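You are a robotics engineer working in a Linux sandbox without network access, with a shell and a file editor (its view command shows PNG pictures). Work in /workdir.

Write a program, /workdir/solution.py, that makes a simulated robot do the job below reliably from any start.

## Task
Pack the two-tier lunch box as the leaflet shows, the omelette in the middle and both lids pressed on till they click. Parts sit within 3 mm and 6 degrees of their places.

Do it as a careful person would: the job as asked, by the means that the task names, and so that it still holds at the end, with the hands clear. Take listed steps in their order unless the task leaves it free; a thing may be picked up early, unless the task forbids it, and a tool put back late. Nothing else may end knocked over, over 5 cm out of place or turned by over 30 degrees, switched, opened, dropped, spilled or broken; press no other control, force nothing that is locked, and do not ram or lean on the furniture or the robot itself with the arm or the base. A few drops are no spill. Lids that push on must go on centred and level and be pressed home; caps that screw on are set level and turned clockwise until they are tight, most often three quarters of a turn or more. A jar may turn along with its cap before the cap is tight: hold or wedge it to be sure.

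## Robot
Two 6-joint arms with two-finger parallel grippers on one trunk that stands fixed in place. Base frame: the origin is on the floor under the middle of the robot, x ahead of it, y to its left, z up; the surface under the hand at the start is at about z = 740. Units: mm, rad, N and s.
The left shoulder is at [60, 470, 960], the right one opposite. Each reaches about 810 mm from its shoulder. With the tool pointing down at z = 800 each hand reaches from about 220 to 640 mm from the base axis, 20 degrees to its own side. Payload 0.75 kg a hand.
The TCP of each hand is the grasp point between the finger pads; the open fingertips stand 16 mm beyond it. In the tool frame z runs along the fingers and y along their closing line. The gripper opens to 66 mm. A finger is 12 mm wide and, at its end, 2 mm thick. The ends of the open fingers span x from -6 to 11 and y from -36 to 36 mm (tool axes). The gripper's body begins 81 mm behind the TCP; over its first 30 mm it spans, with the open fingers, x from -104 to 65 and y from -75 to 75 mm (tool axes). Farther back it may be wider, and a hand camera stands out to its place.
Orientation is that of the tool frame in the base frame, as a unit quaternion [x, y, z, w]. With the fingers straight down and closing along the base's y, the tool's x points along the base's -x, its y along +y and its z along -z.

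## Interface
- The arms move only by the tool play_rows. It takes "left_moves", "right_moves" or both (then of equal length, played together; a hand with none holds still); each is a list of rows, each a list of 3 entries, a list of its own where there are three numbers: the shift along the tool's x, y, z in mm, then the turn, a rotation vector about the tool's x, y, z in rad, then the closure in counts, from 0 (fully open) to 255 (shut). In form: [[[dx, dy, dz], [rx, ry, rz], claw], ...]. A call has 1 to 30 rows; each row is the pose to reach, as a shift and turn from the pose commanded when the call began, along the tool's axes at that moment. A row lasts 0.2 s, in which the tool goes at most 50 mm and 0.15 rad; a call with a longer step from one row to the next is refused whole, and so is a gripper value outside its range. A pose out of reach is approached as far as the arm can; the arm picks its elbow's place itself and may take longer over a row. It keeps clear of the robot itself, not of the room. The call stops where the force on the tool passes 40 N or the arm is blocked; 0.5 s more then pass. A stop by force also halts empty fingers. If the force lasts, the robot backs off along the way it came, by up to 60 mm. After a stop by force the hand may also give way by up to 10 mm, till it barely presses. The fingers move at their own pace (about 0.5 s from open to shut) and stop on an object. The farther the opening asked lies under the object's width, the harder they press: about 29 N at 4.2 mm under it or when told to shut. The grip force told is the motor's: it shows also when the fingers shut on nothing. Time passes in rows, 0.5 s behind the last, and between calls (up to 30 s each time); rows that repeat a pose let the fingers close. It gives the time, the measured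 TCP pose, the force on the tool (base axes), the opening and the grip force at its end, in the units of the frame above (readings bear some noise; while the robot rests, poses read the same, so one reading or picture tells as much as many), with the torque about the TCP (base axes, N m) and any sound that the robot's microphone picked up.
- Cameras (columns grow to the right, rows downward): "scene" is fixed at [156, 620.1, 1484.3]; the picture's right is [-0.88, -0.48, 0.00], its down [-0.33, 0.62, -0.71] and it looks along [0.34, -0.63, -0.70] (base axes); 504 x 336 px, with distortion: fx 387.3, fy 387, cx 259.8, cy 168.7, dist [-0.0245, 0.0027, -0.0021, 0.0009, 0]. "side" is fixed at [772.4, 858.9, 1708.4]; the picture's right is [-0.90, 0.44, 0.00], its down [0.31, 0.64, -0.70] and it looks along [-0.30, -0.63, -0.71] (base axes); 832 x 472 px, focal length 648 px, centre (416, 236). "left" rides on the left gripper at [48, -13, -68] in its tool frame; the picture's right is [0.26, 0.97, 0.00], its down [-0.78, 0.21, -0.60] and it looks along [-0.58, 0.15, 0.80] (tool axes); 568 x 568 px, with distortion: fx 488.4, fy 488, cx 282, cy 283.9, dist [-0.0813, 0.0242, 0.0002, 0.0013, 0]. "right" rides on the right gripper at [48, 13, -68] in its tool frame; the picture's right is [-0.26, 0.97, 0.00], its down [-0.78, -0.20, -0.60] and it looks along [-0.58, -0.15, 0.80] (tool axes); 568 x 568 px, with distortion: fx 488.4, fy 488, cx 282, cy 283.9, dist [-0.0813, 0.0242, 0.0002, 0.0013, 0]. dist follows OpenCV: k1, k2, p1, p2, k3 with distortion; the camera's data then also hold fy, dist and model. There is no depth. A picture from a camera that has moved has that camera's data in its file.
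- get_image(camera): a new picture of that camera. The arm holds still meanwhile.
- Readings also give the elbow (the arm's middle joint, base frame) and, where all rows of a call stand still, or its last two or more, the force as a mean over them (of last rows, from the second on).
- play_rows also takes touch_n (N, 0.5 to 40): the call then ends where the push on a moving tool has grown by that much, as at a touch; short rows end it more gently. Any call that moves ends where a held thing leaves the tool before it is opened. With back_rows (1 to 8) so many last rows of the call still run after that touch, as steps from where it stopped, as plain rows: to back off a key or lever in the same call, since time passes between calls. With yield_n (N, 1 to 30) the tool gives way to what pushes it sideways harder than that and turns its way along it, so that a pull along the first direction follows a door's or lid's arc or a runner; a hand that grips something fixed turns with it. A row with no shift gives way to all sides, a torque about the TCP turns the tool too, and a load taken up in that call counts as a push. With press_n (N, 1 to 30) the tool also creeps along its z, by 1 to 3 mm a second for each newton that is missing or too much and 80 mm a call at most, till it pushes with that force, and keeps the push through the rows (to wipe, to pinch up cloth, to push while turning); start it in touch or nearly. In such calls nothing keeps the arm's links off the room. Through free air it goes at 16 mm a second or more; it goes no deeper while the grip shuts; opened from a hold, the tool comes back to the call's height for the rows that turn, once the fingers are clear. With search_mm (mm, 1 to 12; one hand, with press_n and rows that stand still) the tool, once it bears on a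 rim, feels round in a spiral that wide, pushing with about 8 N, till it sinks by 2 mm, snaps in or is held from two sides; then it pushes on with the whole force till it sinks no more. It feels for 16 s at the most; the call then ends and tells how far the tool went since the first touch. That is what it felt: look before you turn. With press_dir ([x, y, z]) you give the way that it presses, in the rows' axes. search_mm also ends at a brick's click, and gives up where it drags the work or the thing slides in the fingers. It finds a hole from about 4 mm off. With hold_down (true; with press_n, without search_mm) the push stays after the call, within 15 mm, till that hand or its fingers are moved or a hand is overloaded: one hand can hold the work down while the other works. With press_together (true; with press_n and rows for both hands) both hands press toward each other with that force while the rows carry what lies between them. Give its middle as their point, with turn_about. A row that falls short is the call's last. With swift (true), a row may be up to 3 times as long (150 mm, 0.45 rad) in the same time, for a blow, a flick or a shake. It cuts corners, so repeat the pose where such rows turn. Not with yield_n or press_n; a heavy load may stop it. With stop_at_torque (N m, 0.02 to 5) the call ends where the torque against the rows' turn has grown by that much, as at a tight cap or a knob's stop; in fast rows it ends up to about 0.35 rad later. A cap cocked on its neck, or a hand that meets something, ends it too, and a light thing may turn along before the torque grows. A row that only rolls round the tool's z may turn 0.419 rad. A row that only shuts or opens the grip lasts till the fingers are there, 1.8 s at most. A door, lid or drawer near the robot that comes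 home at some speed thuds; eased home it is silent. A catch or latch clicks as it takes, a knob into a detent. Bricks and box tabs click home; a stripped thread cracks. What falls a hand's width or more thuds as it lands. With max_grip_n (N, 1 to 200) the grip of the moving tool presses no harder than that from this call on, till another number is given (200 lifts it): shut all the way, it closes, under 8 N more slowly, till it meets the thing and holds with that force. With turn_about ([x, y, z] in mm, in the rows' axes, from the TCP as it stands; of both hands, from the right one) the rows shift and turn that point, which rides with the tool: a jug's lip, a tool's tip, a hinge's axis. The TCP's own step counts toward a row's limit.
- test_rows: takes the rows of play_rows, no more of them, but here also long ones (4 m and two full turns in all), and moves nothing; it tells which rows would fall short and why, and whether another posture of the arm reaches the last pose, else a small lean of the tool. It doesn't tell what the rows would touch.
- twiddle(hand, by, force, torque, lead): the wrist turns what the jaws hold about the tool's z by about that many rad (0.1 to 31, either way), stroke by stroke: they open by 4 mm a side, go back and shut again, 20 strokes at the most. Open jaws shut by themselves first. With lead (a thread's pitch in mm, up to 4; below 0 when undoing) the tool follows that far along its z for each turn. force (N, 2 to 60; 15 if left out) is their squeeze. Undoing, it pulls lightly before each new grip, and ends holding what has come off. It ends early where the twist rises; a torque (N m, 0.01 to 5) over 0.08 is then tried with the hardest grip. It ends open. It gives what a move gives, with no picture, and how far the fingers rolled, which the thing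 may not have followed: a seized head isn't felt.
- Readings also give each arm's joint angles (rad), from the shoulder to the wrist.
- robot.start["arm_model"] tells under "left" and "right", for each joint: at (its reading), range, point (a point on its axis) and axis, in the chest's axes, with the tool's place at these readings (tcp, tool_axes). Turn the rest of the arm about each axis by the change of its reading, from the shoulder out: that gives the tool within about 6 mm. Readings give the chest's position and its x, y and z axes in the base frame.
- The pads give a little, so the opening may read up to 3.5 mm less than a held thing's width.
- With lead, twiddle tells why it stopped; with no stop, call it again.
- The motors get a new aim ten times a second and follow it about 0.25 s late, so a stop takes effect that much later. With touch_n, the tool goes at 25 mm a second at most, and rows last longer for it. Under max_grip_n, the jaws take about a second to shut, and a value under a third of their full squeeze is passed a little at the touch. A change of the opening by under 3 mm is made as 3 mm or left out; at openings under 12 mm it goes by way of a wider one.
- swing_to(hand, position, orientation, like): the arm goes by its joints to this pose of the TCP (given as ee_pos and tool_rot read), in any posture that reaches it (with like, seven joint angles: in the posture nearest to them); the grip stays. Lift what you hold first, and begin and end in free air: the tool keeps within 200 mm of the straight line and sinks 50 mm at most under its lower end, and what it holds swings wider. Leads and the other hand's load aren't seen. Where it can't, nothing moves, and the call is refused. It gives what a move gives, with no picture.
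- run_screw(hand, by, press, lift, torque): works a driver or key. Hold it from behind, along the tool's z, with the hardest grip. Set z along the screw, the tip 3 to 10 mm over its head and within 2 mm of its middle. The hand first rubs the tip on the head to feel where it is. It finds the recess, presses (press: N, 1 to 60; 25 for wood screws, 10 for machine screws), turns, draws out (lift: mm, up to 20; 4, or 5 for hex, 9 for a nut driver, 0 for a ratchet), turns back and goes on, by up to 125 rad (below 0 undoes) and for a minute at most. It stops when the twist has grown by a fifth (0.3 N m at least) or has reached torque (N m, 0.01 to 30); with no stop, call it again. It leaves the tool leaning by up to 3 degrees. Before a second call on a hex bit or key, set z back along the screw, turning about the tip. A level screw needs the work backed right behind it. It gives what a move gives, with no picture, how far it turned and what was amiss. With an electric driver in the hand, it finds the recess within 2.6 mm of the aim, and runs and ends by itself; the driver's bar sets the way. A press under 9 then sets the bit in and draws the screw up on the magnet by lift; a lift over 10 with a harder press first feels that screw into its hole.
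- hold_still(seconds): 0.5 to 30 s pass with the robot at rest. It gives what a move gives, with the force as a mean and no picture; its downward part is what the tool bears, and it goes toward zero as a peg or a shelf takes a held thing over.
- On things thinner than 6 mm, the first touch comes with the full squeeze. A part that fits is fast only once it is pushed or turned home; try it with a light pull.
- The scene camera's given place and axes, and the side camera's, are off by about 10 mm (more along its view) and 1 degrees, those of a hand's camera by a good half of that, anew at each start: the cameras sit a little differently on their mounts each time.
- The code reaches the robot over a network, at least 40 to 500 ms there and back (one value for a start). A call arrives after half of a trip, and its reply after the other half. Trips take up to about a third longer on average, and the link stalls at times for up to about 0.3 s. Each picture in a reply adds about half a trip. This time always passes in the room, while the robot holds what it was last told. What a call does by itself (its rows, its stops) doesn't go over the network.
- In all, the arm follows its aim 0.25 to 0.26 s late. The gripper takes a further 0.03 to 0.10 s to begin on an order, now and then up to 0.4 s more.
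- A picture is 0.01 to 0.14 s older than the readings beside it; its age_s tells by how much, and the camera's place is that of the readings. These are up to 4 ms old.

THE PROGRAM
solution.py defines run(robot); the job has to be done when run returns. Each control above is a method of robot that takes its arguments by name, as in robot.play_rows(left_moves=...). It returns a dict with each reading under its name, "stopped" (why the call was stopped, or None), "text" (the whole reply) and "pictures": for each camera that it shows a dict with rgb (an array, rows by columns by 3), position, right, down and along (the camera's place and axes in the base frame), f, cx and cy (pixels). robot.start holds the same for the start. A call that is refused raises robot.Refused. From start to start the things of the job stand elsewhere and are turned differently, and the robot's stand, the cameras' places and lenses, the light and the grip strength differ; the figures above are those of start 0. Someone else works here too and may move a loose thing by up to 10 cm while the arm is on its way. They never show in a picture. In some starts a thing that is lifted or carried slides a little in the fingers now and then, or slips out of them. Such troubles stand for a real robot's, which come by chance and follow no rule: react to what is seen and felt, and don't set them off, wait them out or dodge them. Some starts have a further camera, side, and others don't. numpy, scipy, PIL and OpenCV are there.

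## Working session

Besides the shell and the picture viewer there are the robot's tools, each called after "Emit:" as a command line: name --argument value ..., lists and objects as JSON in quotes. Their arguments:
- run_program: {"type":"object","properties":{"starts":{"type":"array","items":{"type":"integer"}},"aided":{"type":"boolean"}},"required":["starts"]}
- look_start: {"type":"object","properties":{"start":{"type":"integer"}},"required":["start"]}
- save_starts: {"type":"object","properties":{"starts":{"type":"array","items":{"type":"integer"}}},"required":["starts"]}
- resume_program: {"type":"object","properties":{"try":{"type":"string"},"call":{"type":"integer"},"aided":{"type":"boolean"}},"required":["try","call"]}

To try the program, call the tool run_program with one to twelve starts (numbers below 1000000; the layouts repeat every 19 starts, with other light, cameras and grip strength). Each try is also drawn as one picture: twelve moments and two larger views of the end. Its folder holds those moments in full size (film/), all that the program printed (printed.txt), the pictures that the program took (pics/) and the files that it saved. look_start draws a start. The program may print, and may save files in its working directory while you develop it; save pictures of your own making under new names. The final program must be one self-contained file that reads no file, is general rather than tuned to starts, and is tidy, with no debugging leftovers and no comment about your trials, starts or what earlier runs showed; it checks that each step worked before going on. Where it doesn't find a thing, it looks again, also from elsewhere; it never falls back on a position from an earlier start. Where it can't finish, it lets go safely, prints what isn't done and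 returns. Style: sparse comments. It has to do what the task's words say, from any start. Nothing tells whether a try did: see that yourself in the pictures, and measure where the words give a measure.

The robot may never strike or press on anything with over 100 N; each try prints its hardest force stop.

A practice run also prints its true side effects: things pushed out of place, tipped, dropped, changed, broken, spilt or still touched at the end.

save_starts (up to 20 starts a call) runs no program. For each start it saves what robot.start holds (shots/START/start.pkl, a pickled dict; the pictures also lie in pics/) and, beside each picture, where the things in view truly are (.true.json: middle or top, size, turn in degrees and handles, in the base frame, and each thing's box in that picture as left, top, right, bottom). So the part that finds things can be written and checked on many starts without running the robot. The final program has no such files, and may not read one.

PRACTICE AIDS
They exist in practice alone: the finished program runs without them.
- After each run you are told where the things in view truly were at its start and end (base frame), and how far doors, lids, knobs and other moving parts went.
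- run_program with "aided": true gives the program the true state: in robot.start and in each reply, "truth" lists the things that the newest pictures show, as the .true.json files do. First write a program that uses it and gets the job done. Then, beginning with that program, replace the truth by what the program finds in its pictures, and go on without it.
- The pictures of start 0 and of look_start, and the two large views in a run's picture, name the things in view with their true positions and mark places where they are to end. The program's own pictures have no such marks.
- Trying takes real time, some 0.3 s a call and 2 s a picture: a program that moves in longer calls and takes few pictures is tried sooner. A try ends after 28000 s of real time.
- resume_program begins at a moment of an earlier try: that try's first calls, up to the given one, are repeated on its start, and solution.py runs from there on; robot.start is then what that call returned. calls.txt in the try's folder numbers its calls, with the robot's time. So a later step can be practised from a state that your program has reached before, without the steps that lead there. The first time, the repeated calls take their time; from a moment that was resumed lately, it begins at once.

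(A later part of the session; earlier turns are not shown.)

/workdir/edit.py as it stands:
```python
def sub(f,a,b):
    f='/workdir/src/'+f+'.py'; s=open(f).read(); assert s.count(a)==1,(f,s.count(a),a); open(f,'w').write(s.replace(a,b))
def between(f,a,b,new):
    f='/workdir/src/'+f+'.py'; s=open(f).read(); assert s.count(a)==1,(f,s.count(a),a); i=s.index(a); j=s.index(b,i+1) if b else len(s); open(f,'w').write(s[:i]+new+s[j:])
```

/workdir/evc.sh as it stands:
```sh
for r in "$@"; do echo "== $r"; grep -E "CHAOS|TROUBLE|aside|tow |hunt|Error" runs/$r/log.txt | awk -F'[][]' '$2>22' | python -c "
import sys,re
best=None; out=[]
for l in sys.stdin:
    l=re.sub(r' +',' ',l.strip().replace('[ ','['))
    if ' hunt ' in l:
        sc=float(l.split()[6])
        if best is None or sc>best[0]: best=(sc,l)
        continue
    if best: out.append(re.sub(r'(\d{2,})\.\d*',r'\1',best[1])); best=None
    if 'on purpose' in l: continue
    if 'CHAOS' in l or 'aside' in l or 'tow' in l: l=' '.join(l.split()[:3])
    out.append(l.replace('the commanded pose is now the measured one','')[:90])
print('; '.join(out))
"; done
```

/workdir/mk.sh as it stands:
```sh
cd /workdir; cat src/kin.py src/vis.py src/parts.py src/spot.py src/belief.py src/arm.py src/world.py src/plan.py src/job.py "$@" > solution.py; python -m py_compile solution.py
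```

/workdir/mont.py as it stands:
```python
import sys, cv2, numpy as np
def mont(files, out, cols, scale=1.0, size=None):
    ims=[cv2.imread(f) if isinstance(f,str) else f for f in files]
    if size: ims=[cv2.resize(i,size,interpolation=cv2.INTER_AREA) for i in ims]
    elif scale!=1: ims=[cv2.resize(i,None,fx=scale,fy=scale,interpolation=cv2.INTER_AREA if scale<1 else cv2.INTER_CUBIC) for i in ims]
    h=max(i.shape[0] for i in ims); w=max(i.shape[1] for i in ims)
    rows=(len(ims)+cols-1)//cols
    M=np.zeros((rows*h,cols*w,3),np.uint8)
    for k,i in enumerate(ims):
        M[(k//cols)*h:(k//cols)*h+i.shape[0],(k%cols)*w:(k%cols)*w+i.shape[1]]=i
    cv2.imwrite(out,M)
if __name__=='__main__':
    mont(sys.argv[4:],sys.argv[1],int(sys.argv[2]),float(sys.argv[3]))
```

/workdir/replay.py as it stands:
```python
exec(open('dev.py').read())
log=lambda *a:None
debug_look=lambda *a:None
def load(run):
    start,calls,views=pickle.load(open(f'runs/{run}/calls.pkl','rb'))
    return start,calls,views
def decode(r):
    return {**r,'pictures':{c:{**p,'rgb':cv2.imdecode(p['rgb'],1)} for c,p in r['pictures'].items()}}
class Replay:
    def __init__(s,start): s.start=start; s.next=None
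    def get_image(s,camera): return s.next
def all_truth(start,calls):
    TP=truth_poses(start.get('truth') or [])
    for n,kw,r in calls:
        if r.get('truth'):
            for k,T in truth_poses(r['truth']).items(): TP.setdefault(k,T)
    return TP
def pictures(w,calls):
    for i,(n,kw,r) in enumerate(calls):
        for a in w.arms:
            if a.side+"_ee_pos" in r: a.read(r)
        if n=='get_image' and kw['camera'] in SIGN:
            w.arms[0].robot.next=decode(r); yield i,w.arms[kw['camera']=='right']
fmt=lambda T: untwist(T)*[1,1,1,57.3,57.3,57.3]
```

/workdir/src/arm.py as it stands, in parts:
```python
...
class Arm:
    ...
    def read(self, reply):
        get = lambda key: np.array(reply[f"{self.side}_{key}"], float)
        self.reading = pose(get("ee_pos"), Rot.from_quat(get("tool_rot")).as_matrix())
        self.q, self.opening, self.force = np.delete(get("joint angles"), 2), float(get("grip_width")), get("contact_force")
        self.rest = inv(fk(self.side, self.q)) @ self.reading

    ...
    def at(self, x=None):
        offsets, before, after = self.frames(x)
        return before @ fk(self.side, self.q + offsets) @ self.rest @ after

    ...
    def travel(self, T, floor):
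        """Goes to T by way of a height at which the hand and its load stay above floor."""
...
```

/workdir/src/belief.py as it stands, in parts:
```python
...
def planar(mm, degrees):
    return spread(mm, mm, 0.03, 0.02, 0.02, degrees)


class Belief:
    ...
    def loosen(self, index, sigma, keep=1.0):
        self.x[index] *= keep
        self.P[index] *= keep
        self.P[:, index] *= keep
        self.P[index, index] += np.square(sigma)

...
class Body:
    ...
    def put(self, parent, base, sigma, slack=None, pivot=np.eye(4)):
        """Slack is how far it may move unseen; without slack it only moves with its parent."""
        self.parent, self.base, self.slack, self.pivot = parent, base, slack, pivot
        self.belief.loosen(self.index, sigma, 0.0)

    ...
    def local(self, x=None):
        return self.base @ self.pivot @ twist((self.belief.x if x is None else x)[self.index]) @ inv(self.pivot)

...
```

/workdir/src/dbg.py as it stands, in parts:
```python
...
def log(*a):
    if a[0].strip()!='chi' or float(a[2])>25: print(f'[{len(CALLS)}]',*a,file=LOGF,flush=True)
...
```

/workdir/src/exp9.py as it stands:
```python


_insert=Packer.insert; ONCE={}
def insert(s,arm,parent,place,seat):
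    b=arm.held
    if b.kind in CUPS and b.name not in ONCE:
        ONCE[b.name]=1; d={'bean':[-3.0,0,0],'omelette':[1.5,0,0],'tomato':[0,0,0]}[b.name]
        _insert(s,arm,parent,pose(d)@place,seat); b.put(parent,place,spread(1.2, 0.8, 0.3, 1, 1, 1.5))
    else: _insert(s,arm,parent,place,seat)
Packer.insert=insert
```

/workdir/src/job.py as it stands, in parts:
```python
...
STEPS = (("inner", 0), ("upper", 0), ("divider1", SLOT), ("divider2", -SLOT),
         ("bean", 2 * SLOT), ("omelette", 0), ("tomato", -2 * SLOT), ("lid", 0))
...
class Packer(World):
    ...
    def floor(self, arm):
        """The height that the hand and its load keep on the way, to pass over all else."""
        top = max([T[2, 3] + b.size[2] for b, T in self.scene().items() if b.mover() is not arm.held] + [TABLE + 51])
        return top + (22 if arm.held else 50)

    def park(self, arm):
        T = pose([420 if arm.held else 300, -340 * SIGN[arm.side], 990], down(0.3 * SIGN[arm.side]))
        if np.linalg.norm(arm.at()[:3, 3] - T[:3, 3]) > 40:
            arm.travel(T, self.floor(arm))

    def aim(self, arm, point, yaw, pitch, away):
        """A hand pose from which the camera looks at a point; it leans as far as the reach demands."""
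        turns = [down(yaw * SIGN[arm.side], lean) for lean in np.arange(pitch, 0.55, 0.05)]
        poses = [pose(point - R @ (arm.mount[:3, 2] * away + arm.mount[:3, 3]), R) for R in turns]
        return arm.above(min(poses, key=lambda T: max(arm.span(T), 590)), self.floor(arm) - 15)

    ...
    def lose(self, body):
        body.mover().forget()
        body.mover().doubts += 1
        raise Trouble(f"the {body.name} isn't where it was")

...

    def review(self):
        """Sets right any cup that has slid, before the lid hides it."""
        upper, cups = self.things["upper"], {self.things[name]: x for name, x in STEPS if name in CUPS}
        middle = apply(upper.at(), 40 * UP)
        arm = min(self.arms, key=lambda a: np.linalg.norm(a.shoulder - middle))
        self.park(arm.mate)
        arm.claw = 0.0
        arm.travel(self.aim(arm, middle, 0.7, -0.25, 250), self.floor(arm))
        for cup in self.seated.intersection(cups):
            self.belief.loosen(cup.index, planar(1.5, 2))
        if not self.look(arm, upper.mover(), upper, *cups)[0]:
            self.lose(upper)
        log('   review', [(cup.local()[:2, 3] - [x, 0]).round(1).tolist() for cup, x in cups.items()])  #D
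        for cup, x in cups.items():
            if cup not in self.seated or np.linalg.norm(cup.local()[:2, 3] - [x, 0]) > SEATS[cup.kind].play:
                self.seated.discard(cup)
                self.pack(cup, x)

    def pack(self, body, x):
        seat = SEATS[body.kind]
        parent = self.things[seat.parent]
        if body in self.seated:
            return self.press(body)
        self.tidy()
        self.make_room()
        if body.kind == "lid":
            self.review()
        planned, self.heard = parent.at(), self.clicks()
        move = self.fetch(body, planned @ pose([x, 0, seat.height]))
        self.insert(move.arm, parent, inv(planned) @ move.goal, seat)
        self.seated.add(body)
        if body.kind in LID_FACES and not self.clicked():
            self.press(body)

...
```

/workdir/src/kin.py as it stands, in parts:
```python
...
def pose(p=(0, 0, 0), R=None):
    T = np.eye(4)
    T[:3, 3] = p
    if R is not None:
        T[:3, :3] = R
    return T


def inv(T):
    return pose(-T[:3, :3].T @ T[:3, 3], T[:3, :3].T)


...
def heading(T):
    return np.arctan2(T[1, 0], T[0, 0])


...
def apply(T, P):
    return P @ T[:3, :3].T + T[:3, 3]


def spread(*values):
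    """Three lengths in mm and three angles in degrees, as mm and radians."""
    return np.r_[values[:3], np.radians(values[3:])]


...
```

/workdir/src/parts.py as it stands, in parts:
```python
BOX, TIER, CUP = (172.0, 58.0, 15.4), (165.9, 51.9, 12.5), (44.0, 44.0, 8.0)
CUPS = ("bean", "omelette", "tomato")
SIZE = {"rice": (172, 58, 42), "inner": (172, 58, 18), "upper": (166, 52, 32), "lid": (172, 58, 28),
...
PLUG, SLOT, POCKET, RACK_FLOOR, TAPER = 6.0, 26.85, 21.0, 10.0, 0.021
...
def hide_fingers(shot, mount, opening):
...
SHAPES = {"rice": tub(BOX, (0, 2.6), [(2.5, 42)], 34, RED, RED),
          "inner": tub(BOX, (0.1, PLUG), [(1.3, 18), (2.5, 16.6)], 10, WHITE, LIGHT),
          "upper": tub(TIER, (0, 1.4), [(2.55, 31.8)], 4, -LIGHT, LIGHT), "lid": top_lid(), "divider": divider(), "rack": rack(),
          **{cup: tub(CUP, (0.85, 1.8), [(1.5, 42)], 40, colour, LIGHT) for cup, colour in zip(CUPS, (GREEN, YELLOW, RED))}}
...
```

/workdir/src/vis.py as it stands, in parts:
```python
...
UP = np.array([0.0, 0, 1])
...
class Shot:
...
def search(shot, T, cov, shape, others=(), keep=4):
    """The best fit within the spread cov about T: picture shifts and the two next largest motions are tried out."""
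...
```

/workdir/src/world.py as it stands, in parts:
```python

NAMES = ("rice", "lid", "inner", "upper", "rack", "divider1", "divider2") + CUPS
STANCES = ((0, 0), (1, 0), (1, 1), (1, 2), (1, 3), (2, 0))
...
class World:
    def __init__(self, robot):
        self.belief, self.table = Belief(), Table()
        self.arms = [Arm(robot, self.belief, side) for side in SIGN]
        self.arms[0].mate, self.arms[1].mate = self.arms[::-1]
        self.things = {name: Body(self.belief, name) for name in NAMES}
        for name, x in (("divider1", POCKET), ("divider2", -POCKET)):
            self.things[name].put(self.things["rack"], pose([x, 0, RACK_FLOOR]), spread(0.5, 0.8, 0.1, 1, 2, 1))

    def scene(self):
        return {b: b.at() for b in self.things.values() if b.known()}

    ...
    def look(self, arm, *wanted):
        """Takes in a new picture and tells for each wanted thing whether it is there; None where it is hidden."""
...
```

```bash
cd /workdir && export OMP_NUM_THREADS=1 OPENBLAS_NUM_THREADS=1; cat dev.py | head -20; cat > t_review.py <<'E'
exec(open('replay.py').read())
np.set_printoptions(precision=1,suppress=True,linewidth=200)
for run,n in (('022_start29',355),('022_start30',311),('022_start30',404),('022_start31',327),('022_start32',342)):
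    start,calls,views=load(run)
    v=[v for v in views if v[0]==n][0]; _,side,cam,mount,opening,scene,mate,mo=v
    r=decode(calls[n-1][2]); shot=Shot(r['pictures'][side]); hide_fingers(shot,mount,opening)
    kind=lambda k:k.rstrip('12'); up=scene['upper']; out={}
    for name,x in STEPS[2:7]:
        others=[(inv(T)@cam,SHAPES[kind(k)]) for k,T in scene.items() if k!=name]
        m=search(shot,inv(cam)@scene[name],np.diag(spread(2,2,.1,.3,.3,2)**2),SHAPES[kind(name)],others)
        out[name]=(inv(up)@cam@m.pose)[:2,3]-[x,0]; print('  ',name,out[name],'%.2f'%m.score,m.count,end='')
    ref=(out['divider1']+out['divider2'])/2
    tr=r['truth']; U=[t for t in tr if t['name']=='upper tier'][0]
    print(); print(run,n,'rel',[ (out[c]-ref).round(1).tolist() for c in CUPS])
    print('        true',[(up[:3,:3].T@(np.array(t['centre'])-U['centre']))[:2].round(1).tolist() for c in CUPS for t in tr if t['name']==c+' cup'],[(up[:3,:3].T@(np.array(t['centre'])-U['centre']))[:2].round(1).tolist() for t in tr if t['name']=='divider'])
E
python t_review.py
```

```text
import sys,pickle,glob,json,time,os
for _f in ('kin','vis','parts','spot','belief','arm','world'): exec(compile(open(f'/workdir/src/{_f}.py').read(),_f+'.py','exec'))
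from mont import mont
np.set_printoptions(precision=2,suppress=True,linewidth=200)
TNAMES={'rice tier':'rice','upper tier':'upper','inner lid':'inner','lunch box lid':'lid','bean cup':'bean','omelette cup':'omelette','tomato cup':'tomato','divider':'divider','divider rack':'rack'}
def truth_poses(things):
    out={}
    for t in things:
        if t["name"] in TNAMES:
            n=TNAMES[t['name']]; k=n+('2' if n in out else '')
            out[k]=pose([*t['centre'][:2],t['foot_top_z'][0]],rz(np.radians(t['yaw']+(90 if n=='divider' else 0))))
    return out
def tool(r,h): return pose(r[h+'_ee_pos'], Rot.from_quat(r[h+'_tool_rot']).as_matrix())
def draw(shot,items,scale=1,im=None,gamma=.7):
    if im is None: im=cv2.resize((255*(shot.rgb[...,::-1]/255)**gamma).astype(np.uint8),None,fx=scale,fy=scale,interpolation=cv2.INTER_CUBIC)
    for T,shape,others in items:
        e=trace(shot,T,shape,others)
        if not len(e.uv): continue
        d,s=steps(shot,e,3); s=(s*np.exp(-.5*(d/1.2)**2)).max(1)
        for u,s in zip(e.uv,s): cv2.circle(im,tuple(((u+.5)*scale*16-8).round().astype(int)),12,(255,255,0) if s>.4 else (255,0,255),-1,cv2.LINE_AA,4)Traceback (most recent call last):
  File "/workdir/t_review.py", line 8, in <module>
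    for name,x in STEPS[2:7]:
                  ^^^^^
NameError: name 'STEPS' is not defined
```

```bash
cd /workdir && export OMP_NUM_THREADS=1 OPENBLAS_NUM_THREADS=1; sed -i 's/in STEPS\[2:7\]/in (("divider1", SLOT), ("divider2", -SLOT),("bean", 2 * SLOT), ("omelette", 0), ("tomato", -2 * SLOT))/' t_review.py; python t_review.py
```

```text
   divider1 [2.6 2.4] 0.82 107   divider2 [2.3 2.4] 0.84 111   bean [-0.8  3.3] 0.60 154   omelette [3.4 2.9] 0.73 164   tomato [1.8 1.7] 0.77 157
022_start29 355 rel [[-3.2, 1.0], [1.0, 0.5], [-0.6, -0.7]]
        true [[50.7, -0.5], [1.2, -0.7], [-53.6, -0.2]] [[-26.9, 0.4], [26.9, -0.3]]
   divider1 [0.4 2.6] 0.86 102   divider2 [ 0.1 -1. ] 0.80 80   bean [-0.8  2. ] 0.77 141   omelette [1.4 2.8] 0.81 156   tomato [1.2 2.4] 0.75 157
022_start30 311 rel [[-1.0, 1.2], [1.2, 2.0], [0.9, 1.6]]
        true [[53.0, -1.0], [2.0, -0.0], [-52.0, -0.1]] [[27.0, 0.0], [-27.0, -0.0]]
   divider1 [ 0.1 -0.2] 0.92 100   divider2 [-0.2  0.3] 0.88 100   bean [-1.   0.2] 0.70 152   omelette [ 0.  -1.1] 0.92 149   tomato [ 0.8 -0.8] 0.81 137
022_start30 404 rel [[-1.0, 0.2], [0.1, -1.1], [0.9, -0.8]]
        true [[53.0, -0.0], [-0.0, -1.0], [-53.0, -0.9]] [[27.0, 0.0], [-27.0, 0.1]]
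   divider1 [2.1 0.5] 0.76 95   divider2 [3.4 0.1] 0.91 116   bean [-1.7  0.2] 0.68 124   omelette [3.1 0.8] 0.83 140   tomato [2.7 0.7] 0.76 130
022_start31 327 rel [[-4.5, -0.1], [0.4, 0.5], [-0.0, 0.4]]
        true [[51.1, -0.9], [2.2, 0.1], [-52.0, 0.4]] [[-26.4, -0.1], [26.9, -0.8]]
   divider1 [-0.1  0.3] 0.91 78   divider2 [-0.3 -0.3] 0.89 103   bean [-3.  -0.9] 0.90 141   omelette [1.1 0.5] 0.92 144   tomato [ 0.9 -0.9] 0.78 138
022_start32 342 rel [[-2.8, -0.9], [1.3, 0.5], [1.1, -0.9]]
        true [[50.2, 0.1], [0.9, 0.5], [-53.7, -2.1]] [[26.4, 0.8], [-27.3, -1.3]]
```

```bash
cd /workdir && export OMP_NUM_THREADS=1 OPENBLAS_NUM_THREADS=1; python t_final.py -v 021_start80 020_start80 017_start90 017_start87 | cut -c1-330 | head -14; grep -E "placed (bean|omelette|tomato)|centre|CHAOS|TROUBLE|fetch" runs/021_start80/log.txt | cut -c1-140 | tail -32
```

```text
bean [(277, 1.0, -0.7), (278, 0.6, -2.1), (282, -0.4, -0.4), (283, 0.0, 1.0), (285, -1.2, -0.9), (287, -0.4, 0.5), (330, 0.2, -0.3), (332, -0.4, -0.4), (333, -0.4, 0.5), (416, 0.2, -0.3), (417, -0.4, 0.5), (420, 0.2, -0.3), (421, -0.4, 0.5)]
omelette [(332, 0.9, 0.5), (413, 0.3, 1.4), (416, 0.9, 0.5), (417, 0.3, 1.4), (420, 0.9, 0.5)]
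tomato [(382, -0.4, -0.5), (384, -0.7, 0.8), (416, -2.1, 0.5), (417, -1.6, 1.3), (419, -0.7, 0.8), (420, -1.2, -0.0), (424, -0.7, 0.8), (435, -1.6, 1.3), (436, -0.7, 0.8), (439, -1.2, -0.0), (440, -2.1, 0.5)]
bean [(243, -0.7, -1.0), (328, 0.3, -1.0), (331, -0.7, -1.0), (375, 0.3, -0.0), (376, 0.3, -1.0), (378, 0.3, -0.0), (379, 0.3, -1.0), (388, 0.3, -0.0), (389, 0.3, -1.0)]
omelette [(279, -1.0, -0.0), (284, -2.0, -0.0), (287, 2.0, 0.0), (290, 0.0, 0.0), (291, -1.0, -1.0), (328, -2.0, -1.0), (331, -1.0, -1.0), (375, -2.0, -0.0), (376, -2.0, -1.0), (378, -2.0, -0.0), (379, -2.0, -1.0), (388, -2.0, -0.0), (389, -2.0, -1.0), (391, -1.0, -1.0), (392, -2.0, -1.0)]
tomato [(327, 2.3, -1.0), (329, 1.3, -1.0), (331, 2.3, -1.0), (332, -2.7, -1.0), (335, -0.7, -1.0), (336, 0.3, -1.0), (375, -0.7, 0.0), (376, -0.7, -1.0), (378, -0.7, 0.0), (379, -0.7, -1.0), (388, -0.7, 0.0), (389, 0.3, -1.0), (393, -0.7, -1.0)]
bean [(236, -0.7, -0.0), (237, 0.3, -0.0), (274, -0.7, -0.0), (283, 0.3, 1.0), (287, 0.3, -0.0), (323, 0.3, 1.0), (325, 0.3, -0.0), (378, -0.7, -1.0), (388, -0.7, -0.0), (389, -0.7, 0.9), (390, 0.3, 0.9), (403, 0.3, -0.0), (404, -0.7, -0.0), (407, 0.3, -0.0), (408, -0.7, -1.0), (409, 0.3, -0.0)]
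omelette [(274, -1.0, 1.0), (277, -3.0, 1.0), (288, 1.0, -0.0), (323, 1.0, 1.0), (325, 1.0, -0.0), (326, 1.0, 1.0), (378, 1.0, -0.0), (388, 1.0, 1.0), (408, 1.0, -0.0), (409, 2.0, 1.0)]
tomato [(322, 0.3, 0.0), (323, -0.7, 1.0), (325, 0.3, 0.0), (326, 0.3, 1.0), (374, -0.7, 1.0), (378, 0.3, 0.0), (388, 0.3, 1.0), (389, -0.7, 0.1), (403, -0.7, 1.0), (404, 0.3, 1.0), (406, -0.7, 1.0), (408, 0.3, 1.0), (409, -0.7, 1.0)]
bean [(385, 0.8, 0.2), (386, 2.2, 0.3), (387, 1.5, -0.5), (394, 0.1, -0.5), (395, 2.2, -1.1), (396, 0.1, -0.5), (720, -2.7, 0.0), (758, -3.7, 0.0), (761, -2.7, 0.0), (762, -3.7, 0.0), (763, -2.7, 0.0)]
omelette [(481, -1.4, 0.0), (483, -2.8, 1.5), (486, 2.9, 1.4), (490, 1.4, -1.4), (496, 1.4, -0.0), (497, -0.7, 0.7), (498, 2.8, -0.0), (502, 0.7, 0.7), (505, 0.0, 0.0), (507, 1.4, -0.0), (509, 0.7, -0.7), (720, -1.0, -1.0), (758, -0.0, -1.0), (761, -1.0, -1.0), (762, -0.0, -1.0)]
tomato [(646, -1.4, 0.5), (652, 1.5, 0.5), (654, 0.8, 1.2), (720, -1.7, 1.0), (758, -0.7, 1.0), (761, -1.7, 1.0), (762, -0.7, 1.0)]
12 median 1.2
2.7 021_start80 bean [-2.7  0. ]
[215] fetch divider2 left 10.163696539783908 [   0.     3.    37.   127.3 -127.3   -0. ]
[252] fetch bean left 41.28959003541177 [ -0.   -1.   47.5 123.7 123.7  -7.6]
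[271] CHAOS bean [360.5 -26.7 902.2   0.   -0.8 -38.5]
[271] TROUBLE dropped on purpose
[324] fetch bean right 69.68166725276248 [  11.6    0.    33.8   -0.  -145.    -0. ]
[352] fetch bean right 45.40939519086171 [  0.    1.   48.2 119.8 119.8 -14.7]
[389]    centre 0 [-0.8 -1.6  0.3]
[396]    centre 1 [0.3 0.1 0.4]
[401]    placed bean [True, True] [-0.1 -0.2  0.1 -0.1  0.   0.2]
[401] fetch omelette right 34.28925187698544 [   0.     1.    47.5 -123.7  123.7    7.6]
[420] CHAOS omelette [407.3 -51.1 895.9   0.9   0.4 -37.3]
[420] TROUBLE dropped on purpose
[449] fetch omelette right 34.14604630405514 [  1.    0.   47.5   0.  173.    0. ]
[485]    centre 0 [ 2.5 -1.   0.3]
[491]    centre 1 [-0.9  1.2  0.4]
[498]    centre 2 [-2.5 -0.4  0.4]
[504]    centre 3 [ 1.6 -0.2  1.3]
[509]    centre 4 [0.2 1.  0.3]
[514]    placed omelette [True, True] [ 0.1  0.9 -0.1  0.3  0.2 -0.1]
[514] fetch tomato right 31.93563062488449 [  3.    0.   46.5   0.  180.    0. ]
[533] CHAOS tomato [367.  -36.8 883.7   0.4  -0.4  46.2]
[533] TROUBLE dropped on purpose
[589] fetch tomato right 74.19437287960393 [  11.6    0.    33.8   -0.  -145.    -0. ]
[619] fetch tomato right 29.705543231793346 [ -0.   -3.   46.5 127.3 127.3   0. ]
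[649]    centre 0 [ 0.5 -2.2  1.2]
[653]    centre 1 [-0.1  1.1  1. ]
[658]    placed tomato [True, True] [ 0.3  1.5  0.6  1.1 -0.2 -0.2]
[674] fetch lid right 43.59793582694125 [  22.7   -0.    24.1 -177.3    0.    31.3]
[689] CHAOS lid [ 447.5  -12.2  898.1   -1.7   -2.5 -125.1]
[689] TROUBLE dropped on purpose
[694] fetch rice right 32.97682927462786 [ -3.   0.  36. 180.  -0.   0.]
[723] fetch lid right 62.292541947148 [  -1.     0.    23.  -179.7    0.    11. ]
```

```bash
cd /workdir && cp -r src old/src_v9 && cat edit.py && python - <<'E'
from edit import *
between('job','    def review(self):','    def pack(self, body, x):','''    def review(self):
        """Looks along the dividers and sets right any cup that has slid toward one, before the lid hides it."""
        upper = self.things["upper"]
        dividers, cups = ({self.things[name]: x for name, x in STEPS if name in names} for names in (DIVIDERS, CUPS))
        across = heading(upper.at()) % np.pi - np.pi / 2
        arm = self.arms[int(across > 0)]
        self.park(arm.mate)
        arm.claw = 0.0
        arm.travel(self.aim(arm, apply(upper.at(), 40 * UP), abs(across), -0.25, 250), self.floor(arm))
        for cup in self.seated.intersection(cups):
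            self.belief.loosen(cup.index, planar(1.5, 2))
        if not any(self.look(arm, *dividers, *cups)[:2]):
            self.lose(upper)
        middle = np.mean([b.local()[0, 3] for b in dividers])
        log('   review', middle.round(1), [(cup.local()[:2, 3] - [middle + x, 0]).round(1).tolist() for cup, x in cups.items()])  #D
        self.seated -= {cup for cup, x in cups.items() if abs(cup.local()[0, 3] - middle - x) > 2.2}
        for cup, x in cups.items():
            if cup not in self.seated:
                self.pack(cup, x)

''')
sub('parts','CUPS = ("bean", "omelette", "tomato")','CUPS, DIVIDERS = ("bean", "omelette", "tomato"), ("divider1", "divider2")')
sub('world','NAMES = ("rice", "lid", "inner", "upper", "rack", "divider1", "divider2") + CUPS','NAMES = ("rice", "lid", "inner", "upper", "rack") + DIVIDERS + CUPS')
sub('world','for name, x in (("divider1", POCKET), ("divider2", -POCKET)):','for name, x in zip(DIVIDERS, (POCKET, -POCKET)):')
E
sed -n '/def review/,/def recover/p' src/job.py; sh mk.sh src/dbg.py src/exp9.py
```

```text
def sub(f,a,b):
    f='/workdir/src/'+f+'.py'; s=open(f).read(); assert s.count(a)==1,(f,s.count(a),a); open(f,'w').write(s.replace(a,b))
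def between(f,a,b,new):
    f='/workdir/src/'+f+'.py'; s=open(f).read(); assert s.count(a)==1,(f,s.count(a),a); i=s.index(a); j=s.index(b,i+1) if b else len(s); open(f,'w').write(s[:i]+new+s[j:])
    def review(self):
        """Looks along the dividers and sets right any cup that has slid toward one, before the lid hides it."""
        upper = self.things["upper"]
        dividers, cups = ({self.things[name]: x for name, x in STEPS if name in names} for names in (DIVIDERS, CUPS))
        across = heading(upper.at()) % np.pi - np.pi / 2
        arm = self.arms[int(across > 0)]
        self.park(arm.mate)
        arm.claw = 0.0
        arm.travel(self.aim(arm, apply(upper.at(), 40 * UP), abs(across), -0.25, 250), self.floor(arm))
        for cup in self.seated.intersection(cups):
            self.belief.loosen(cup.index, planar(1.5, 2))
        if not any(self.look(arm, *dividers, *cups)[:2]):
            self.lose(upper)
        middle = np.mean([b.local()[0, 3] for b in dividers])
        log('   review', middle.round(1), [(cup.local()[:2, 3] - [middle + x, 0]).round(1).tolist() for cup, x in cups.items()])  #D
        self.seated -= {cup for cup, x in cups.items() if abs(cup.local()[0, 3] - middle - x) > 2.2}
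        for cup, x in cups.items():
            if cup not in self.seated:
                self.pack(cup, x)

    def pack(self, body, x):
        seat = SEATS[body.kind]
        parent = self.things[seat.parent]
        if body in self.seated:
            return self.press(body)
        self.tidy()
        self.make_room()
        if body.kind == "lid":
            self.review()
        planned, self.heard = parent.at(), self.clicks()
        move = self.fetch(body, planned @ pose([x, 0, seat.height]))
        self.insert(move.arm, parent, inv(planned) @ move.goal, seat)
        self.seated.add(body)
        if body.kind in LID_FACES and not self.clicked():
            self.press(body)

    def recover(self):
```

```bash
cd /workdir && python - <<'E'
from edit import *
sub('job','if not any(self.look(arm, *dividers, *cups)[:2]):','if not any(self.look(arm, *dividers, *cups)):')
E
cat > src/exp9.py <<'E'


_insert=Packer.insert; ONCE={}
def insert(s,arm,parent,place,seat):
    b=arm.held
    if b.kind in CUPS and b.name not in ONCE:
        ONCE[b.name]=1; d={'bean':[-2.7,0,0],'omelette':[0,0,0],'tomato':[0,0,0]}[b.name]
        _insert(s,arm,parent,pose(d)@place,seat); b.put(parent,place,spread(1.2, 0.8, 0.3, 1, 1, 1.5))
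    else: _insert(s,arm,parent,place,seat)
Packer.insert=insert
E
sh mk.sh src/dbg.py src/exp9.py
```

```text
(no output)
```

Emit:
run_program --starts '[29,30,31,33,34,35]' --aided true

```text
start 29: the program ran to its end; ended at 765 s after 454 calls; force stops 0; side effects: none; picture: runs/023_start29/film.png
truly, at the start (base frame, mm): rice tier middle [485.0, -149.0, 761.0], turned -110.0 degrees; upper tier middle [441.0, 223.0, 756.0], turned 1.0 degrees; divider middle [308.0, 161.0, 770.0], turned -176.0 degrees; divider middle [311.0, 119.0, 770.0], turned -176.0 degrees; bean cup middle [308.0, 36.0, 761.0], turned -33.0 degrees; omelette cup middle [456.0, 66.0, 761.0], turned -123.0 degrees; tomato cup middle [315.0, -131.0, 761.0], turned 21.0 degrees; inner lid middle [559.0, 61.0, 749.0], turned 77.0 degrees; lunch box lid middle [546.0, -311.0, 754.0], turned 170.0 degrees; divider rack middle [309.0, 140.0, 751.0], turned -86.0 degrees; filter spout middle [375.0, 378.0, 811.0], turned -90.0 degrees
truly, at the end (base frame, mm): rice tier middle [359.0, -14.0, 761.0], turned 163.0 degrees; upper tier middle [359.0, -14.0, 802.0], turned -18.0 degrees; divider middle [385.0, -23.0, 811.0], turned 72.0 degrees; divider middle [333.0, -6.0, 811.0], turned 72.0 degrees; bean cup middle [410.0, -29.0, 811.0], turned -107.0 degrees; omelette cup middle [360.0, -14.0, 811.0], turned -108.0 degrees; tomato cup middle [309.0, 3.0, 811.0], turned -18.0 degrees; inner lid middle [359.0, -14.0, 785.0], turned -18.0 degrees; lunch box lid middle [359.0, -14.0, 825.0], turned 162.0 degrees; filter spout middle [375.0, 378.0, 811.0], turned -90.0 degrees; cartridge stopper middle [375.0, 465.0, 771.0], turned 90.0 degrees; spout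 stand middle [375.0, 425.0, 753.0], turned -90.0 degrees; divider rack middle [309.0, 140.0, 751.0], turned -85.0 degrees; filter housing middle [550.0, 425.0, 805.0], turned 90.0 degrees; water filter base middle [504.0, 610.0, 769.0], turned -90.0 degrees; brass flame ring middle [415.0, -680.0, 747.0], turned 90.0 degrees
Trouble: the inner isn't where it was.
The lunch box is packed.

start 30: the program ran to its end; ended at 968 s after 469 calls; force stops 0; side effects: none; picture: runs/023_start30/film.png
truly, at the start (base frame, mm): rice tier middle [465.0, -165.0, 761.0], turned 89.0 degrees; upper tier middle [562.0, 225.0, 756.0], turned -60.0 degrees; divider middle [387.0, 182.0, 770.0], turned 177.0 degrees; divider middle [385.0, 140.0, 770.0], turned 177.0 degrees; bean cup middle [337.0, -120.0, 761.0], turned -143.0 degrees; omelette cup middle [602.0, -99.0, 761.0], turned 0.0 degrees; tomato cup middle [518.0, -316.0, 761.0], turned 175.0 degrees; inner lid middle [437.0, 21.0, 749.0], turned -175.0 degrees; lunch box lid middle [354.0, -335.0, 754.0], turned 176.0 degrees; divider rack middle [386.0, 161.0, 751.0], turned -93.0 degrees; filter spout middle [375.0, 328.0, 811.0], turned -90.0 degrees; spout stand middle [375.0, 375.0, 753.0], turned -90.0 degrees; filter housing middle [550.0, 375.0, 805.0], turned 90.0 degrees; cartridge stopper middle [375.0, 415.0, 771.0], turned 90.0 degrees
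truly, at the end (base frame, mm): rice tier middle [367.0, 9.0, 761.0], turned 150.0 degrees; upper tier middle [367.0, 9.0, 802.0], turned -30.0 degrees; divider middle [391.0, -5.0, 811.0], turned 60.0 degrees; divider middle [344.0, 23.0, 811.0], turned 60.0 degrees; omelette cup middle [367.0, 10.0, 811.0], turned -30.0 degrees; tomato cup middle [321.0, 36.0, 811.0], turned -30.0 degrees; inner lid middle [367.0, 9.0, 785.0], turned -30.0 degrees; lunch box lid middle [367.0, 9.0, 825.0], turned -30.0 degrees; filter spout middle [375.0, 328.0, 811.0], turned -90.0 degrees; cartridge stopper middle [375.0, 415.0, 771.0], turned 90.0 degrees; spout stand middle [375.0, 375.0, 753.0], turned -90.0 degrees; filter housing middle [550.0, 375.0, 805.0], turned 90.0 degrees; divider rack middle [387.0, 162.0, 751.0], turned -93.0 degrees; water filter base middle [504.0, 560.0, 769.0], turned -90.0 degrees
Trouble: the inner isn't where it was.
The lunch box is packed.

start 31: the program ran to its end; ended at 745 s after 391 calls; force stops 0; side effects: none; picture: runs/023_start31/film.png
truly, at the start (base frame, mm): rice tier middle [466.0, 11.0, 761.0], turned -63.0 degrees; upper tier middle [553.0, 248.0, 756.0], turned 1.0 degrees; divider middle [389.0, 284.0, 770.0], turned 163.0 degrees; divider middle [377.0, 244.0, 770.0], turned 163.0 degrees; bean cup middle [354.0, -222.0, 761.0], turned -98.0 degrees; omelette cup middle [422.0, -195.0, 761.0], turned 71.0 degrees; tomato cup middle [319.0, -85.0, 761.0], turned -177.0 degrees; inner lid middle [492.0, 155.0, 749.0], turned -177.0 degrees; lunch box lid middle [597.0, -178.0, 754.0], turned 76.0 degrees; divider rack middle [383.0, 264.0, 751.0], turned -107.0 degrees; filter spout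 middle [375.0, 428.0, 811.0], turned -90.0 degrees; filter housing middle [550.0, 475.0, 805.0], turned 90.0 degrees; spout stand middle [375.0, 475.0, 753.0], turned -90.0 degrees; cartridge stopper middle [375.0, 515.0, 771.0], turned 90.0 degrees; leaflet middle [793.0, -11.0, 873.0], turned -88.0 degrees
truly, at the end (base frame, mm): rice tier middle [370.0, -3.0, 761.0], turned -32.0 degrees; upper tier middle [370.0, -3.0, 802.0], turned -32.0 degrees; divider middle [394.0, -17.0, 811.0], turned 58.0 degrees; divider middle [348.0, 11.0, 811.0], turned 58.0 degrees; bean cup middle [417.0, -31.0, 811.0], turned -122.0 degrees; omelette cup middle [371.0, -2.0, 811.0], turned -32.0 degrees; tomato cup middle [325.0, 26.0, 811.0], turned -122.0 degrees; inner lid middle [370.0, -3.0, 785.0], turned 148.0 degrees; lunch box lid middle [370.0, -3.0, 825.0], turned 148.0 degrees; filter spout middle [375.0, 428.0, 811.0], turned -90.0 degrees; divider rack middle [382.0, 263.0, 751.0], turned -106.0 degrees; spout stand middle [375.0, 475.0, 753.0], turned -90.0 degrees; cartridge stopper middle [375.0, 515.0, 771.0], turned 90.0 degrees; filter housing middle [550.0, 475.0, 805.0], turned 90.0 degrees; brass flame ring middle [415.0, -630.0, 747.0], turned 90.0 degrees; water filter base middle [504.0, 660.0, 769.0], turned -90.0 degrees
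The lunch box is packed.

start 33: the program ran to its end; ended at 1001 s after 437 calls; force stops 0; side effects: none; picture: runs/023_start33/film.png
truly, at the start (base frame, mm): rice tier middle [361.0, 74.0, 761.0], turned -153.0 degrees; upper tier middle [524.0, 98.0, 756.0], turned 93.0 degrees; divider middle [300.0, 368.0, 770.0], turned 176.0 degrees; divider middle [297.0, 326.0, 770.0], turned 176.0 degrees; bean cup middle [486.0, -146.0, 761.0], turned -126.0 degrees; omelette cup middle [343.0, 231.0, 761.0], turned 50.0 degrees; tomato cup middle [346.0, -155.0, 761.0], turned -9.0 degrees; inner lid middle [487.0, 290.0, 749.0], turned -14.0 degrees; lunch box lid middle [501.0, -48.0, 754.0], turned 177.0 degrees; divider rack middle [298.0, 347.0, 751.0], turned -94.0 degrees; filter spout middle [325.0, 528.0, 811.0], turned -90.0 degrees; leaflet middle [722.0, 111.0, 873.0], turned -96.0 degrees; filter housing middle [500.0, 575.0, 805.0], turned 90.0 degrees
truly, at the end (base frame, mm): rice tier middle [270.0, -4.0, 761.0], turned 90.0 degrees; upper tier middle [270.0, -4.0, 802.0], turned 90.0 degrees; divider middle [271.0, 23.0, 811.0], turned -180.0 degrees; divider middle [271.0, -31.0, 811.0], turned -180.0 degrees; bean cup middle [270.0, -57.0, 811.0], turned -90.0 degrees; omelette cup middle [270.0, -4.0, 811.0], turned 0.0 degrees; tomato cup middle [270.0, 51.0, 811.0], turned 0.0 degrees; inner lid middle [270.0, -4.0, 785.0], turned -90.0 degrees; lunch box lid middle [270.0, -4.0, 825.0], turned 90.0 degrees; divider rack middle [299.0, 348.0, 751.0], turned -93.0 degrees; filter spout middle [325.0, 528.0, 811.0], turned -90.0 degrees; brass flame ring middle [365.0, -530.0, 747.0], turned 90.0 degrees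; spout stand middle [325.0, 575.0, 753.0], turned -90.0 degrees; cartridge stopper middle [325.0, 615.0, 771.0], turned 90.0 degrees; filter housing middle [500.0, 575.0, 805.0], turned 90.0 degrees; burner head middle [365.0, -625.0, 755.0], turned 90.0 degrees
Trouble: the lid isn't where it was.
Trouble: the lid isn't where it was.
The lunch box is packed.

start 34: the program ran to its end; ended at 830 s after 420 calls; force stops 0; side effects: none; picture: runs/023_start34/film.png
truly, at the start (base frame, mm): rice tier middle [463.0, 95.0, 761.0], turned -3.0 degrees; upper tier middle [598.0, 308.0, 756.0], turned 175.0 degrees; divider middle [455.0, 269.0, 770.0], turned 155.0 degrees; divider middle [437.0, 231.0, 770.0], turned 155.0 degrees; bean cup middle [366.0, -118.0, 761.0], turned -115.0 degrees; omelette cup middle [507.0, -118.0, 761.0], turned 109.0 degrees; tomato cup middle [515.0, -238.0, 761.0], turned -43.0 degrees; inner lid middle [640.0, 92.0, 749.0], turned -98.0 degrees; lunch box lid middle [624.0, -113.0, 754.0], turned -89.0 degrees; divider rack middle [446.0, 250.0, 751.0], turned -115.0 degrees; filter spout middle [425.0, 428.0, 811.0], turned -90.0 degrees
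truly, at the end (base frame, mm): rice tier middle [355.0, 27.0, 761.0], turned -91.0 degrees; upper tier middle [355.0, 27.0, 802.0], turned 90.0 degrees; divider middle [356.0, 54.0, 811.0], turned 179.0 degrees; divider middle [355.0, 0.0, 811.0], turned 180.0 degrees; bean cup middle [355.0, -24.0, 811.0], turned -90.0 degrees; omelette cup middle [355.0, 27.0, 811.0], turned 180.0 degrees; tomato cup middle [356.0, 81.0, 811.0], turned 89.0 degrees; inner lid middle [355.0, 27.0, 785.0], turned -90.0 degrees; lunch box lid middle [355.0, 27.0, 825.0], turned -90.0 degrees; filter spout middle [425.0, 428.0, 811.0], turned -90.0 degrees; divider rack middle [445.0, 246.0, 751.0], turned -114.0 degrees; spout stand middle [425.0, 475.0, 753.0], turned -90.0 degrees; cartridge stopper middle [425.0, 515.0, 771.0], turned 90.0 degrees; filter housing middle [600.0, 475.0, 805.0], turned 90.0 degrees; brass flame ring middle [465.0, -630.0, 747.0], turned 90.0 degrees
The lunch box is packed.

start 35: the program ran to its end; ended at 736 s after 423 calls; force stops 0; side effects: none; picture: runs/023_start35/film.png
truly, at the start (base frame, mm): rice tier middle [525.0, 30.0, 761.0], turned 27.0 degrees; upper tier middle [539.0, 287.0, 756.0], turned 31.0 degrees; divider middle [328.0, 237.0, 770.0], turned 176.0 degrees; divider middle [325.0, 195.0, 770.0], turned 176.0 degrees; bean cup middle [302.0, -66.0, 761.0], turned -79.0 degrees; omelette cup middle [369.0, -68.0, 761.0], turned -169.0 degrees; tomato cup middle [427.0, -155.0, 761.0], turned 148.0 degrees; inner lid middle [502.0, 147.0, 749.0], turned -175.0 degrees; lunch box lid middle [526.0, -199.0, 754.0], turned -104.0 degrees; divider rack middle [327.0, 216.0, 751.0], turned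 -94.0 degrees; filter spout middle [375.0, 428.0, 811.0], turned -90.0 degrees; spout stand middle [375.0, 475.0, 753.0], turned -90.0 degrees; filter housing middle [550.0, 475.0, 805.0], turned 90.0 degrees; cartridge stopper middle [375.0, 515.0, 771.0], turned 90.0 degrees
truly, at the end (base frame, mm): rice tier middle [361.0, 38.0, 761.0], turned 2.0 degrees; upper tier middle [361.0, 37.0, 802.0], turned 2.0 degrees; divider middle [335.0, 36.0, 811.0], turned 92.0 degrees; divider middle [389.0, 38.0, 811.0], turned 92.0 degrees; bean cup middle [416.0, 39.0, 811.0], turned -88.0 degrees; omelette cup middle [361.0, 37.0, 811.0], turned -178.0 degrees; tomato cup middle [308.0, 35.0, 811.0], turned 92.0 degrees; inner lid middle [361.0, 38.0, 785.0], turned -178.0 degrees; lunch box lid middle [361.0, 37.0, 825.0], turned -178.0 degrees; filter spout middle [375.0, 428.0, 811.0], turned -90.0 degrees; divider rack middle [327.0, 215.0, 751.0], turned -94.0 degrees; spout stand middle [375.0, 475.0, 753.0], turned -90.0 degrees; cartridge stopper middle [375.0, 515.0, 771.0], turned 90.0 degrees; filter housing middle [550.0, 475.0, 805.0], turned 90.0 degrees; brass flame ring middle [415.0, -630.0, 747.0], turned 90.0 degrees; water filter base middle [504.0, 660.0, 769.0], turned -90.0 degrees
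Trouble: the right arm: stopped in row 5 (right hand): the held thing left the tool; the commanded pose is now the measured one.
The lunch box is packed.
```

```bash
cd /workdir && export OMP_NUM_THREADS=1 OPENBLAS_NUM_THREADS=1; for r in runs/023*; do echo == $r; grep -B1 " review" $r/log.txt | cut -c1-900 | python -c "
import sys,re,numpy as np
for l in sys.stdin:
    if ' look ' in l:
        print(l.split('|')[0]); P={}
        for p in l.split('|')[1:]:
            m=re.match(r' (\w+) true \[(.*?)\] (\S+)',p); P[m[1]]=np.array(eval(m[2]))
        if len(P)==5:
            ax=P['bean']-P['tomato']; ax/=np.linalg.norm(ax); mid=(P['divider1']+P['divider2'])/2
            print('    true',[round((P[c]-mid)@ax-x,1) for c,x in (('bean',53.7),('omelette',0),('tomato',-53.7))])
    elif 'review' in l: print(l.strip())
"; done; python t_final.py 023; sh evc.sh 023_start29 023_start30 023_start33 023_start35
```

```text
== runs/023_start29
[378] look right divider1*:0.88 divider2*:0.89 bean*:0.64 omelette*:0.74 tomato*:0.75  
    true [np.float64(-2.9), np.float64(0.8), np.float64(0.4)]
[378]    review 0.9 [[-3.6, -0.8], [0.3, -0.0], [-0.2, 0.7]]
== runs/023_start30
[391] look right divider1*:0.85 divider2*:0.86 bean*:0.73 omelette*:0.79 tomato*:0.74 upper:0.57 rack:0.79  
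    true [np.float64(-3.3), np.float64(-0.7), np.float64(-0.3)]
[391]    review 0.4 [[-3.1, 0.2], [-0.3, 0.1], [-0.5, 0.3]]
== runs/023_start31
[312] look right divider1*:0.90 divider2*:0.88 bean*:0.78 omelette*:0.79 tomato*:0.78 rack:0.84  
    true [np.float64(-2.9), np.float64(0.6), np.float64(-0.4)]
[312]    review 1.3 [[-3.5, -0.2], [-0.7, 0.2], [-1.5, 0.1]]
== runs/023_start33
[313] look right divider1*:0.86 divider2*:0.85 bean*:0.72 omelette*:0.83 tomato*:0.79 upper:0.58 lid:0.61  
    true [np.float64(-1.7), np.float64(-1.0), np.float64(-1.3)]
[313]    review 0.9 [[-2.2, -0.1], [-0.2, -0.3], [-1.3, -1.1]]
[367] look right divider1*:0.86 divider2*:0.86 bean*:0.76 omelette*:0.84 tomato*:0.78 lid:0.62  
    true [np.float64(0.3), np.float64(0.0), np.float64(-1.3)]
[367]    review 1.0 [[-1.2, -1.3], [-0.1, -0.5], [-1.3, -1.4]]
[396] look right divider1*:0.85 divider2*:0.88 bean*:0.77 omelette*:0.82 tomato*:0.78 lid:0.79  
    true [np.float64(0.3), np.float64(0.0), np.float64(-1.3)]
[396]    review 1.1 [[-1.4, -1.4], [-0.1, -0.6], [-1.4, -1.5]]
== runs/023_start34
[356] look left divider1*:0.83 divider2*:0.88 bean*:0.73 omelette*:0.80 tomato*:0.86 lid:0.88  
    true [np.float64(-2.7), np.float64(0.0), np.float64(-0.3)]
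[356]    review -0.3 [[-1.8, -0.1], [0.1, -0.2], [0.1, -0.3]]
== runs/023_start35
[339] look left divider1*:0.85 divider2*:0.83 bean*:0.74 omelette*:0.77 tomato*:0.73 lid:0.90  
    true [np.float64(-3.1), np.float64(-0.5), np.float64(0.2)]
[339]    review 0.4 [[-3.5, 0.9], [-0.2, -0.4], [-0.5, 0.8]]
18 median 1.0
2.7 023_start34 bean [-2.7  0. ]
1.6 023_start29 bean [-0.6  1.5]
1.6 023_start31 bean [1.  1.2]
1.4 023_start31 omelette [0.3 1.4]
1.3 023_start35 bean [1.3 0.1]
1.3 023_start33 tomato [1.3 0. ]
1.1 023_start29 tomato [-0.9  0.7]
1.0 023_start29 omelette [1.  0.3]
1.0 023_start34 tomato [ 0.3 -1. ]
1.0 023_start30 omelette [-0.5  0.9]
0.7 023_start31 tomato [-0.2  0.7]
0.7 023_start35 tomato [-0.7 -0.1]
== 023_start29
[67] aside inner; [72] TROUBLE the inner isn't where it was; [82] aside inner
== 023_start30
[49] TROUBLE the inner isn't where it was; [55] aside inner
== 023_start33
[359] TROUBLE the lid isn't where it was; [372] TROUBLE the lid isn't where it was
== 023_start35
[295] TROUBLE the right arm: stopped in row 5 (right hand): the held thing left the tool; 
```

```bash
cd /workdir && grep -E "^\[(35[5-9]|36[0-9]|37[0-9]|38[0-9]|39[0-9]|40[0-3])\]" runs/023_start33/log.txt | grep -vE "settle|review|divider1\*" | cut -c1-230; echo; grep -E "^\[(6[7-9]|7[0-9]|8[0-2])\]" runs/023_start29/log.txt | grep -v settle | cut -c1-230; echo;  grep -E "^\[(4[4-9]|5[0-5])\]" runs/023_start30/log.txt | grep -v settle | cut -c1-230
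```

```text
[355] look right bean*:0.68 rice*:0.77 omelette:0.72 tomato:0.70 lid:0.78  | rice true [270.0, -4.0, 761.0] 90.0 tilt 0 d [ 0.5  2.7 -0. ] | bean true [269.0, -58.0, 811.0] -90.0 tilt 0 d [1.3 2.9 0.3]
[355]    placed bean [True, True] [-0.8 -0.4  0.4  0.2 -0.1 -0.1]
[355] fetch lid right 26.466721863042892 [ -4.9   0.   22.2 179.7  -0.   11. ]
[359] look right lid*:0.49  | lid true [501.0, -48.0, 754.0] 177.0 tilt 0 d [1.6 3.4 0. ]
[359] TROUBLE the lid isn't where it was
[365]    spot lid [503. -45.   0.] 0.86 0.81 0.81 380
[365]    new lid [502.4 -44.6  -2.9] 1.0670356679694915
[365] look right  
[365] site (np.float64(194.0), np.float64(-207.0)) False []
[367] fetch lid right 27.269389454170003 [ -1.    0.   23.7   0.  166.    0. ]
[370] look right lid*:0.76  | lid true [501.0, -48.0, 754.0] 177.0 tilt 0 d [0.7 3.  0. ]
[372] look right lid*:0.01  | lid true [470.0, 35.0, 754.0] 177.0 tilt 0 d [ 31.7 -80.    0. ]
[372] TROUBLE the lid isn't where it was
[378] look right  
[380] look right  
[383] look right  
[387] look left  
[389] look left  
[392] look left  
[392]    hunt lid 1 0 0 0.77 [470.8  38.6 739.9  -0.1  -0.   -2.4]
[392] site (np.float64(194.0), np.float64(-207.0)) False []
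[396] fetch lid left 20.31235747068224 [  1.   0.  23.   0. 173.   0.]
[400] look left lid*:0.83  | lid true [470.0, 35.0, 754.0] 177.0 tilt 0 d [ 1.   3.7 -0. ]
[402] look left lid*:0.87  | lid true [470.0, 35.0, 754.0] 177.0 tilt 0 d [ 1.   3.7 -0. ]

[67] look right rice*:0.85  | rice true [359.0, -11.0, 761.0] 165.0 tilt 0 d [0.9 2.8 0. ]
[67] aside inner right 99.14513073387432 [-61.2   1.1  26.3   1.5 146.9  -5.1] [ 510. -180.  740.    0.    0.    0.]
[70] look right inner*:0.91  | inner true [559.0, 61.0, 749.0] 77.0 tilt 0 d [0.8 4.2 0. ]
[72] look right inner*:0.02  | inner true [577.0, -35.0, 749.0] 75.0 tilt 0 d [-17.2 100.2   0. ]
[72] TROUBLE the inner isn't where it was
[80]    spot rice [656. -66. -90.] 0.70 0.00 0.15 311
[80]    spot inner [674. -78.  90.] 0.71 0.00 0.35 238
[80]    spot inner [590.   3.  78.] 0.68 0.00 0.56 228
[80]    spot omelette [458.  69.  54.] 0.95 0.95 0.95 147
[80] look left  
[82]    spot rice [ 572.  -24. -102.] 0.76 0.00 0.26 366
[82]    spot rice [662. -87. -96.] 0.73 0.00 0.17 348
[82]    spot inner [581. -33.  78.] 0.81 0.95 0.95 276
[82]    spot inner [674. -99.  90.] 0.72 0.00 0.39 262
[82]    new inner [579.2 -31.   75.1] 1.1894520403265347
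[82]    spot omelette [458.  69.  54.] 0.96 0.88 0.88 186
[82] look left  
[82] site (np.float64(236.0), np.float64(-360.0)) False []
[82] aside inner right 38.29361230293025 [-42.7   0.   26.1   0.  160.    0. ] [ 510. -180.  740.    0.    0.    0.]

[47] look left inner*:0.96  | inner true [437.0, 21.0, 749.0] -175.0 tilt 0 d [-7.2  1.6  0. ]
[49] look left inner*:0.15  | inner true [420.0, -42.0, 749.0] -174.0 tilt 0 d [ 9.8 64.6  0. ]
[49] TROUBLE the inner isn't where it was
[55]    spot rice [689. -90.  90.] 0.67 0.00 0.17 340
[55]    spot inner [710.  12.  90.] 0.70 0.00 0.34 268
[55]    spot inner [413. -42.   6.] 0.69 0.93 0.93 231
[55]    spot inner [713. -96. -84.] 0.67 0.00 0.33 240
[55]    new inner [413.  -41.2   6. ] 1.138919349746439
[55]    spot rack [380. 162.  84.] 0.78 0.83 0.76 145
[55]    spot rack [380. 162. 174.] 0.78 0.00 0.53 161
[55]    spot rack [380. 162.  -6.] 0.78 0.00 0.53 163
[55]    spot rack [380. 162. -96.] 0.78 0.83 0.77 146
[55]    spot omelette [599. -99. -18.] 0.90 0.79 0.79 187
[55]    spot omelette [566. -81. -36.] 0.81 0.00 0.21 177
[55] look left  
[55] site (np.float64(233.0), np.float64(-402.0)) [360.  10. 740.   0.   0. 150.] ['inner']
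[55] aside inner right 2.305885806098206 [  3.   0.  24.   0. 180.   0.] [ 470. -200.  740.    0.    0.    0.]
```

```bash
cd /workdir && python - <<'E'
import cv2,numpy as np
ims=[cv2.imread(f'runs/023_start33/ov_{n:04d}.jpg') for n in (359,365,378,380,387,389)]
cv2.imwrite('v/rev.png',np.vstack([np.hstack(ims[:3]),np.hstack(ims[3:])]))
E
```

```text
(no output)
```

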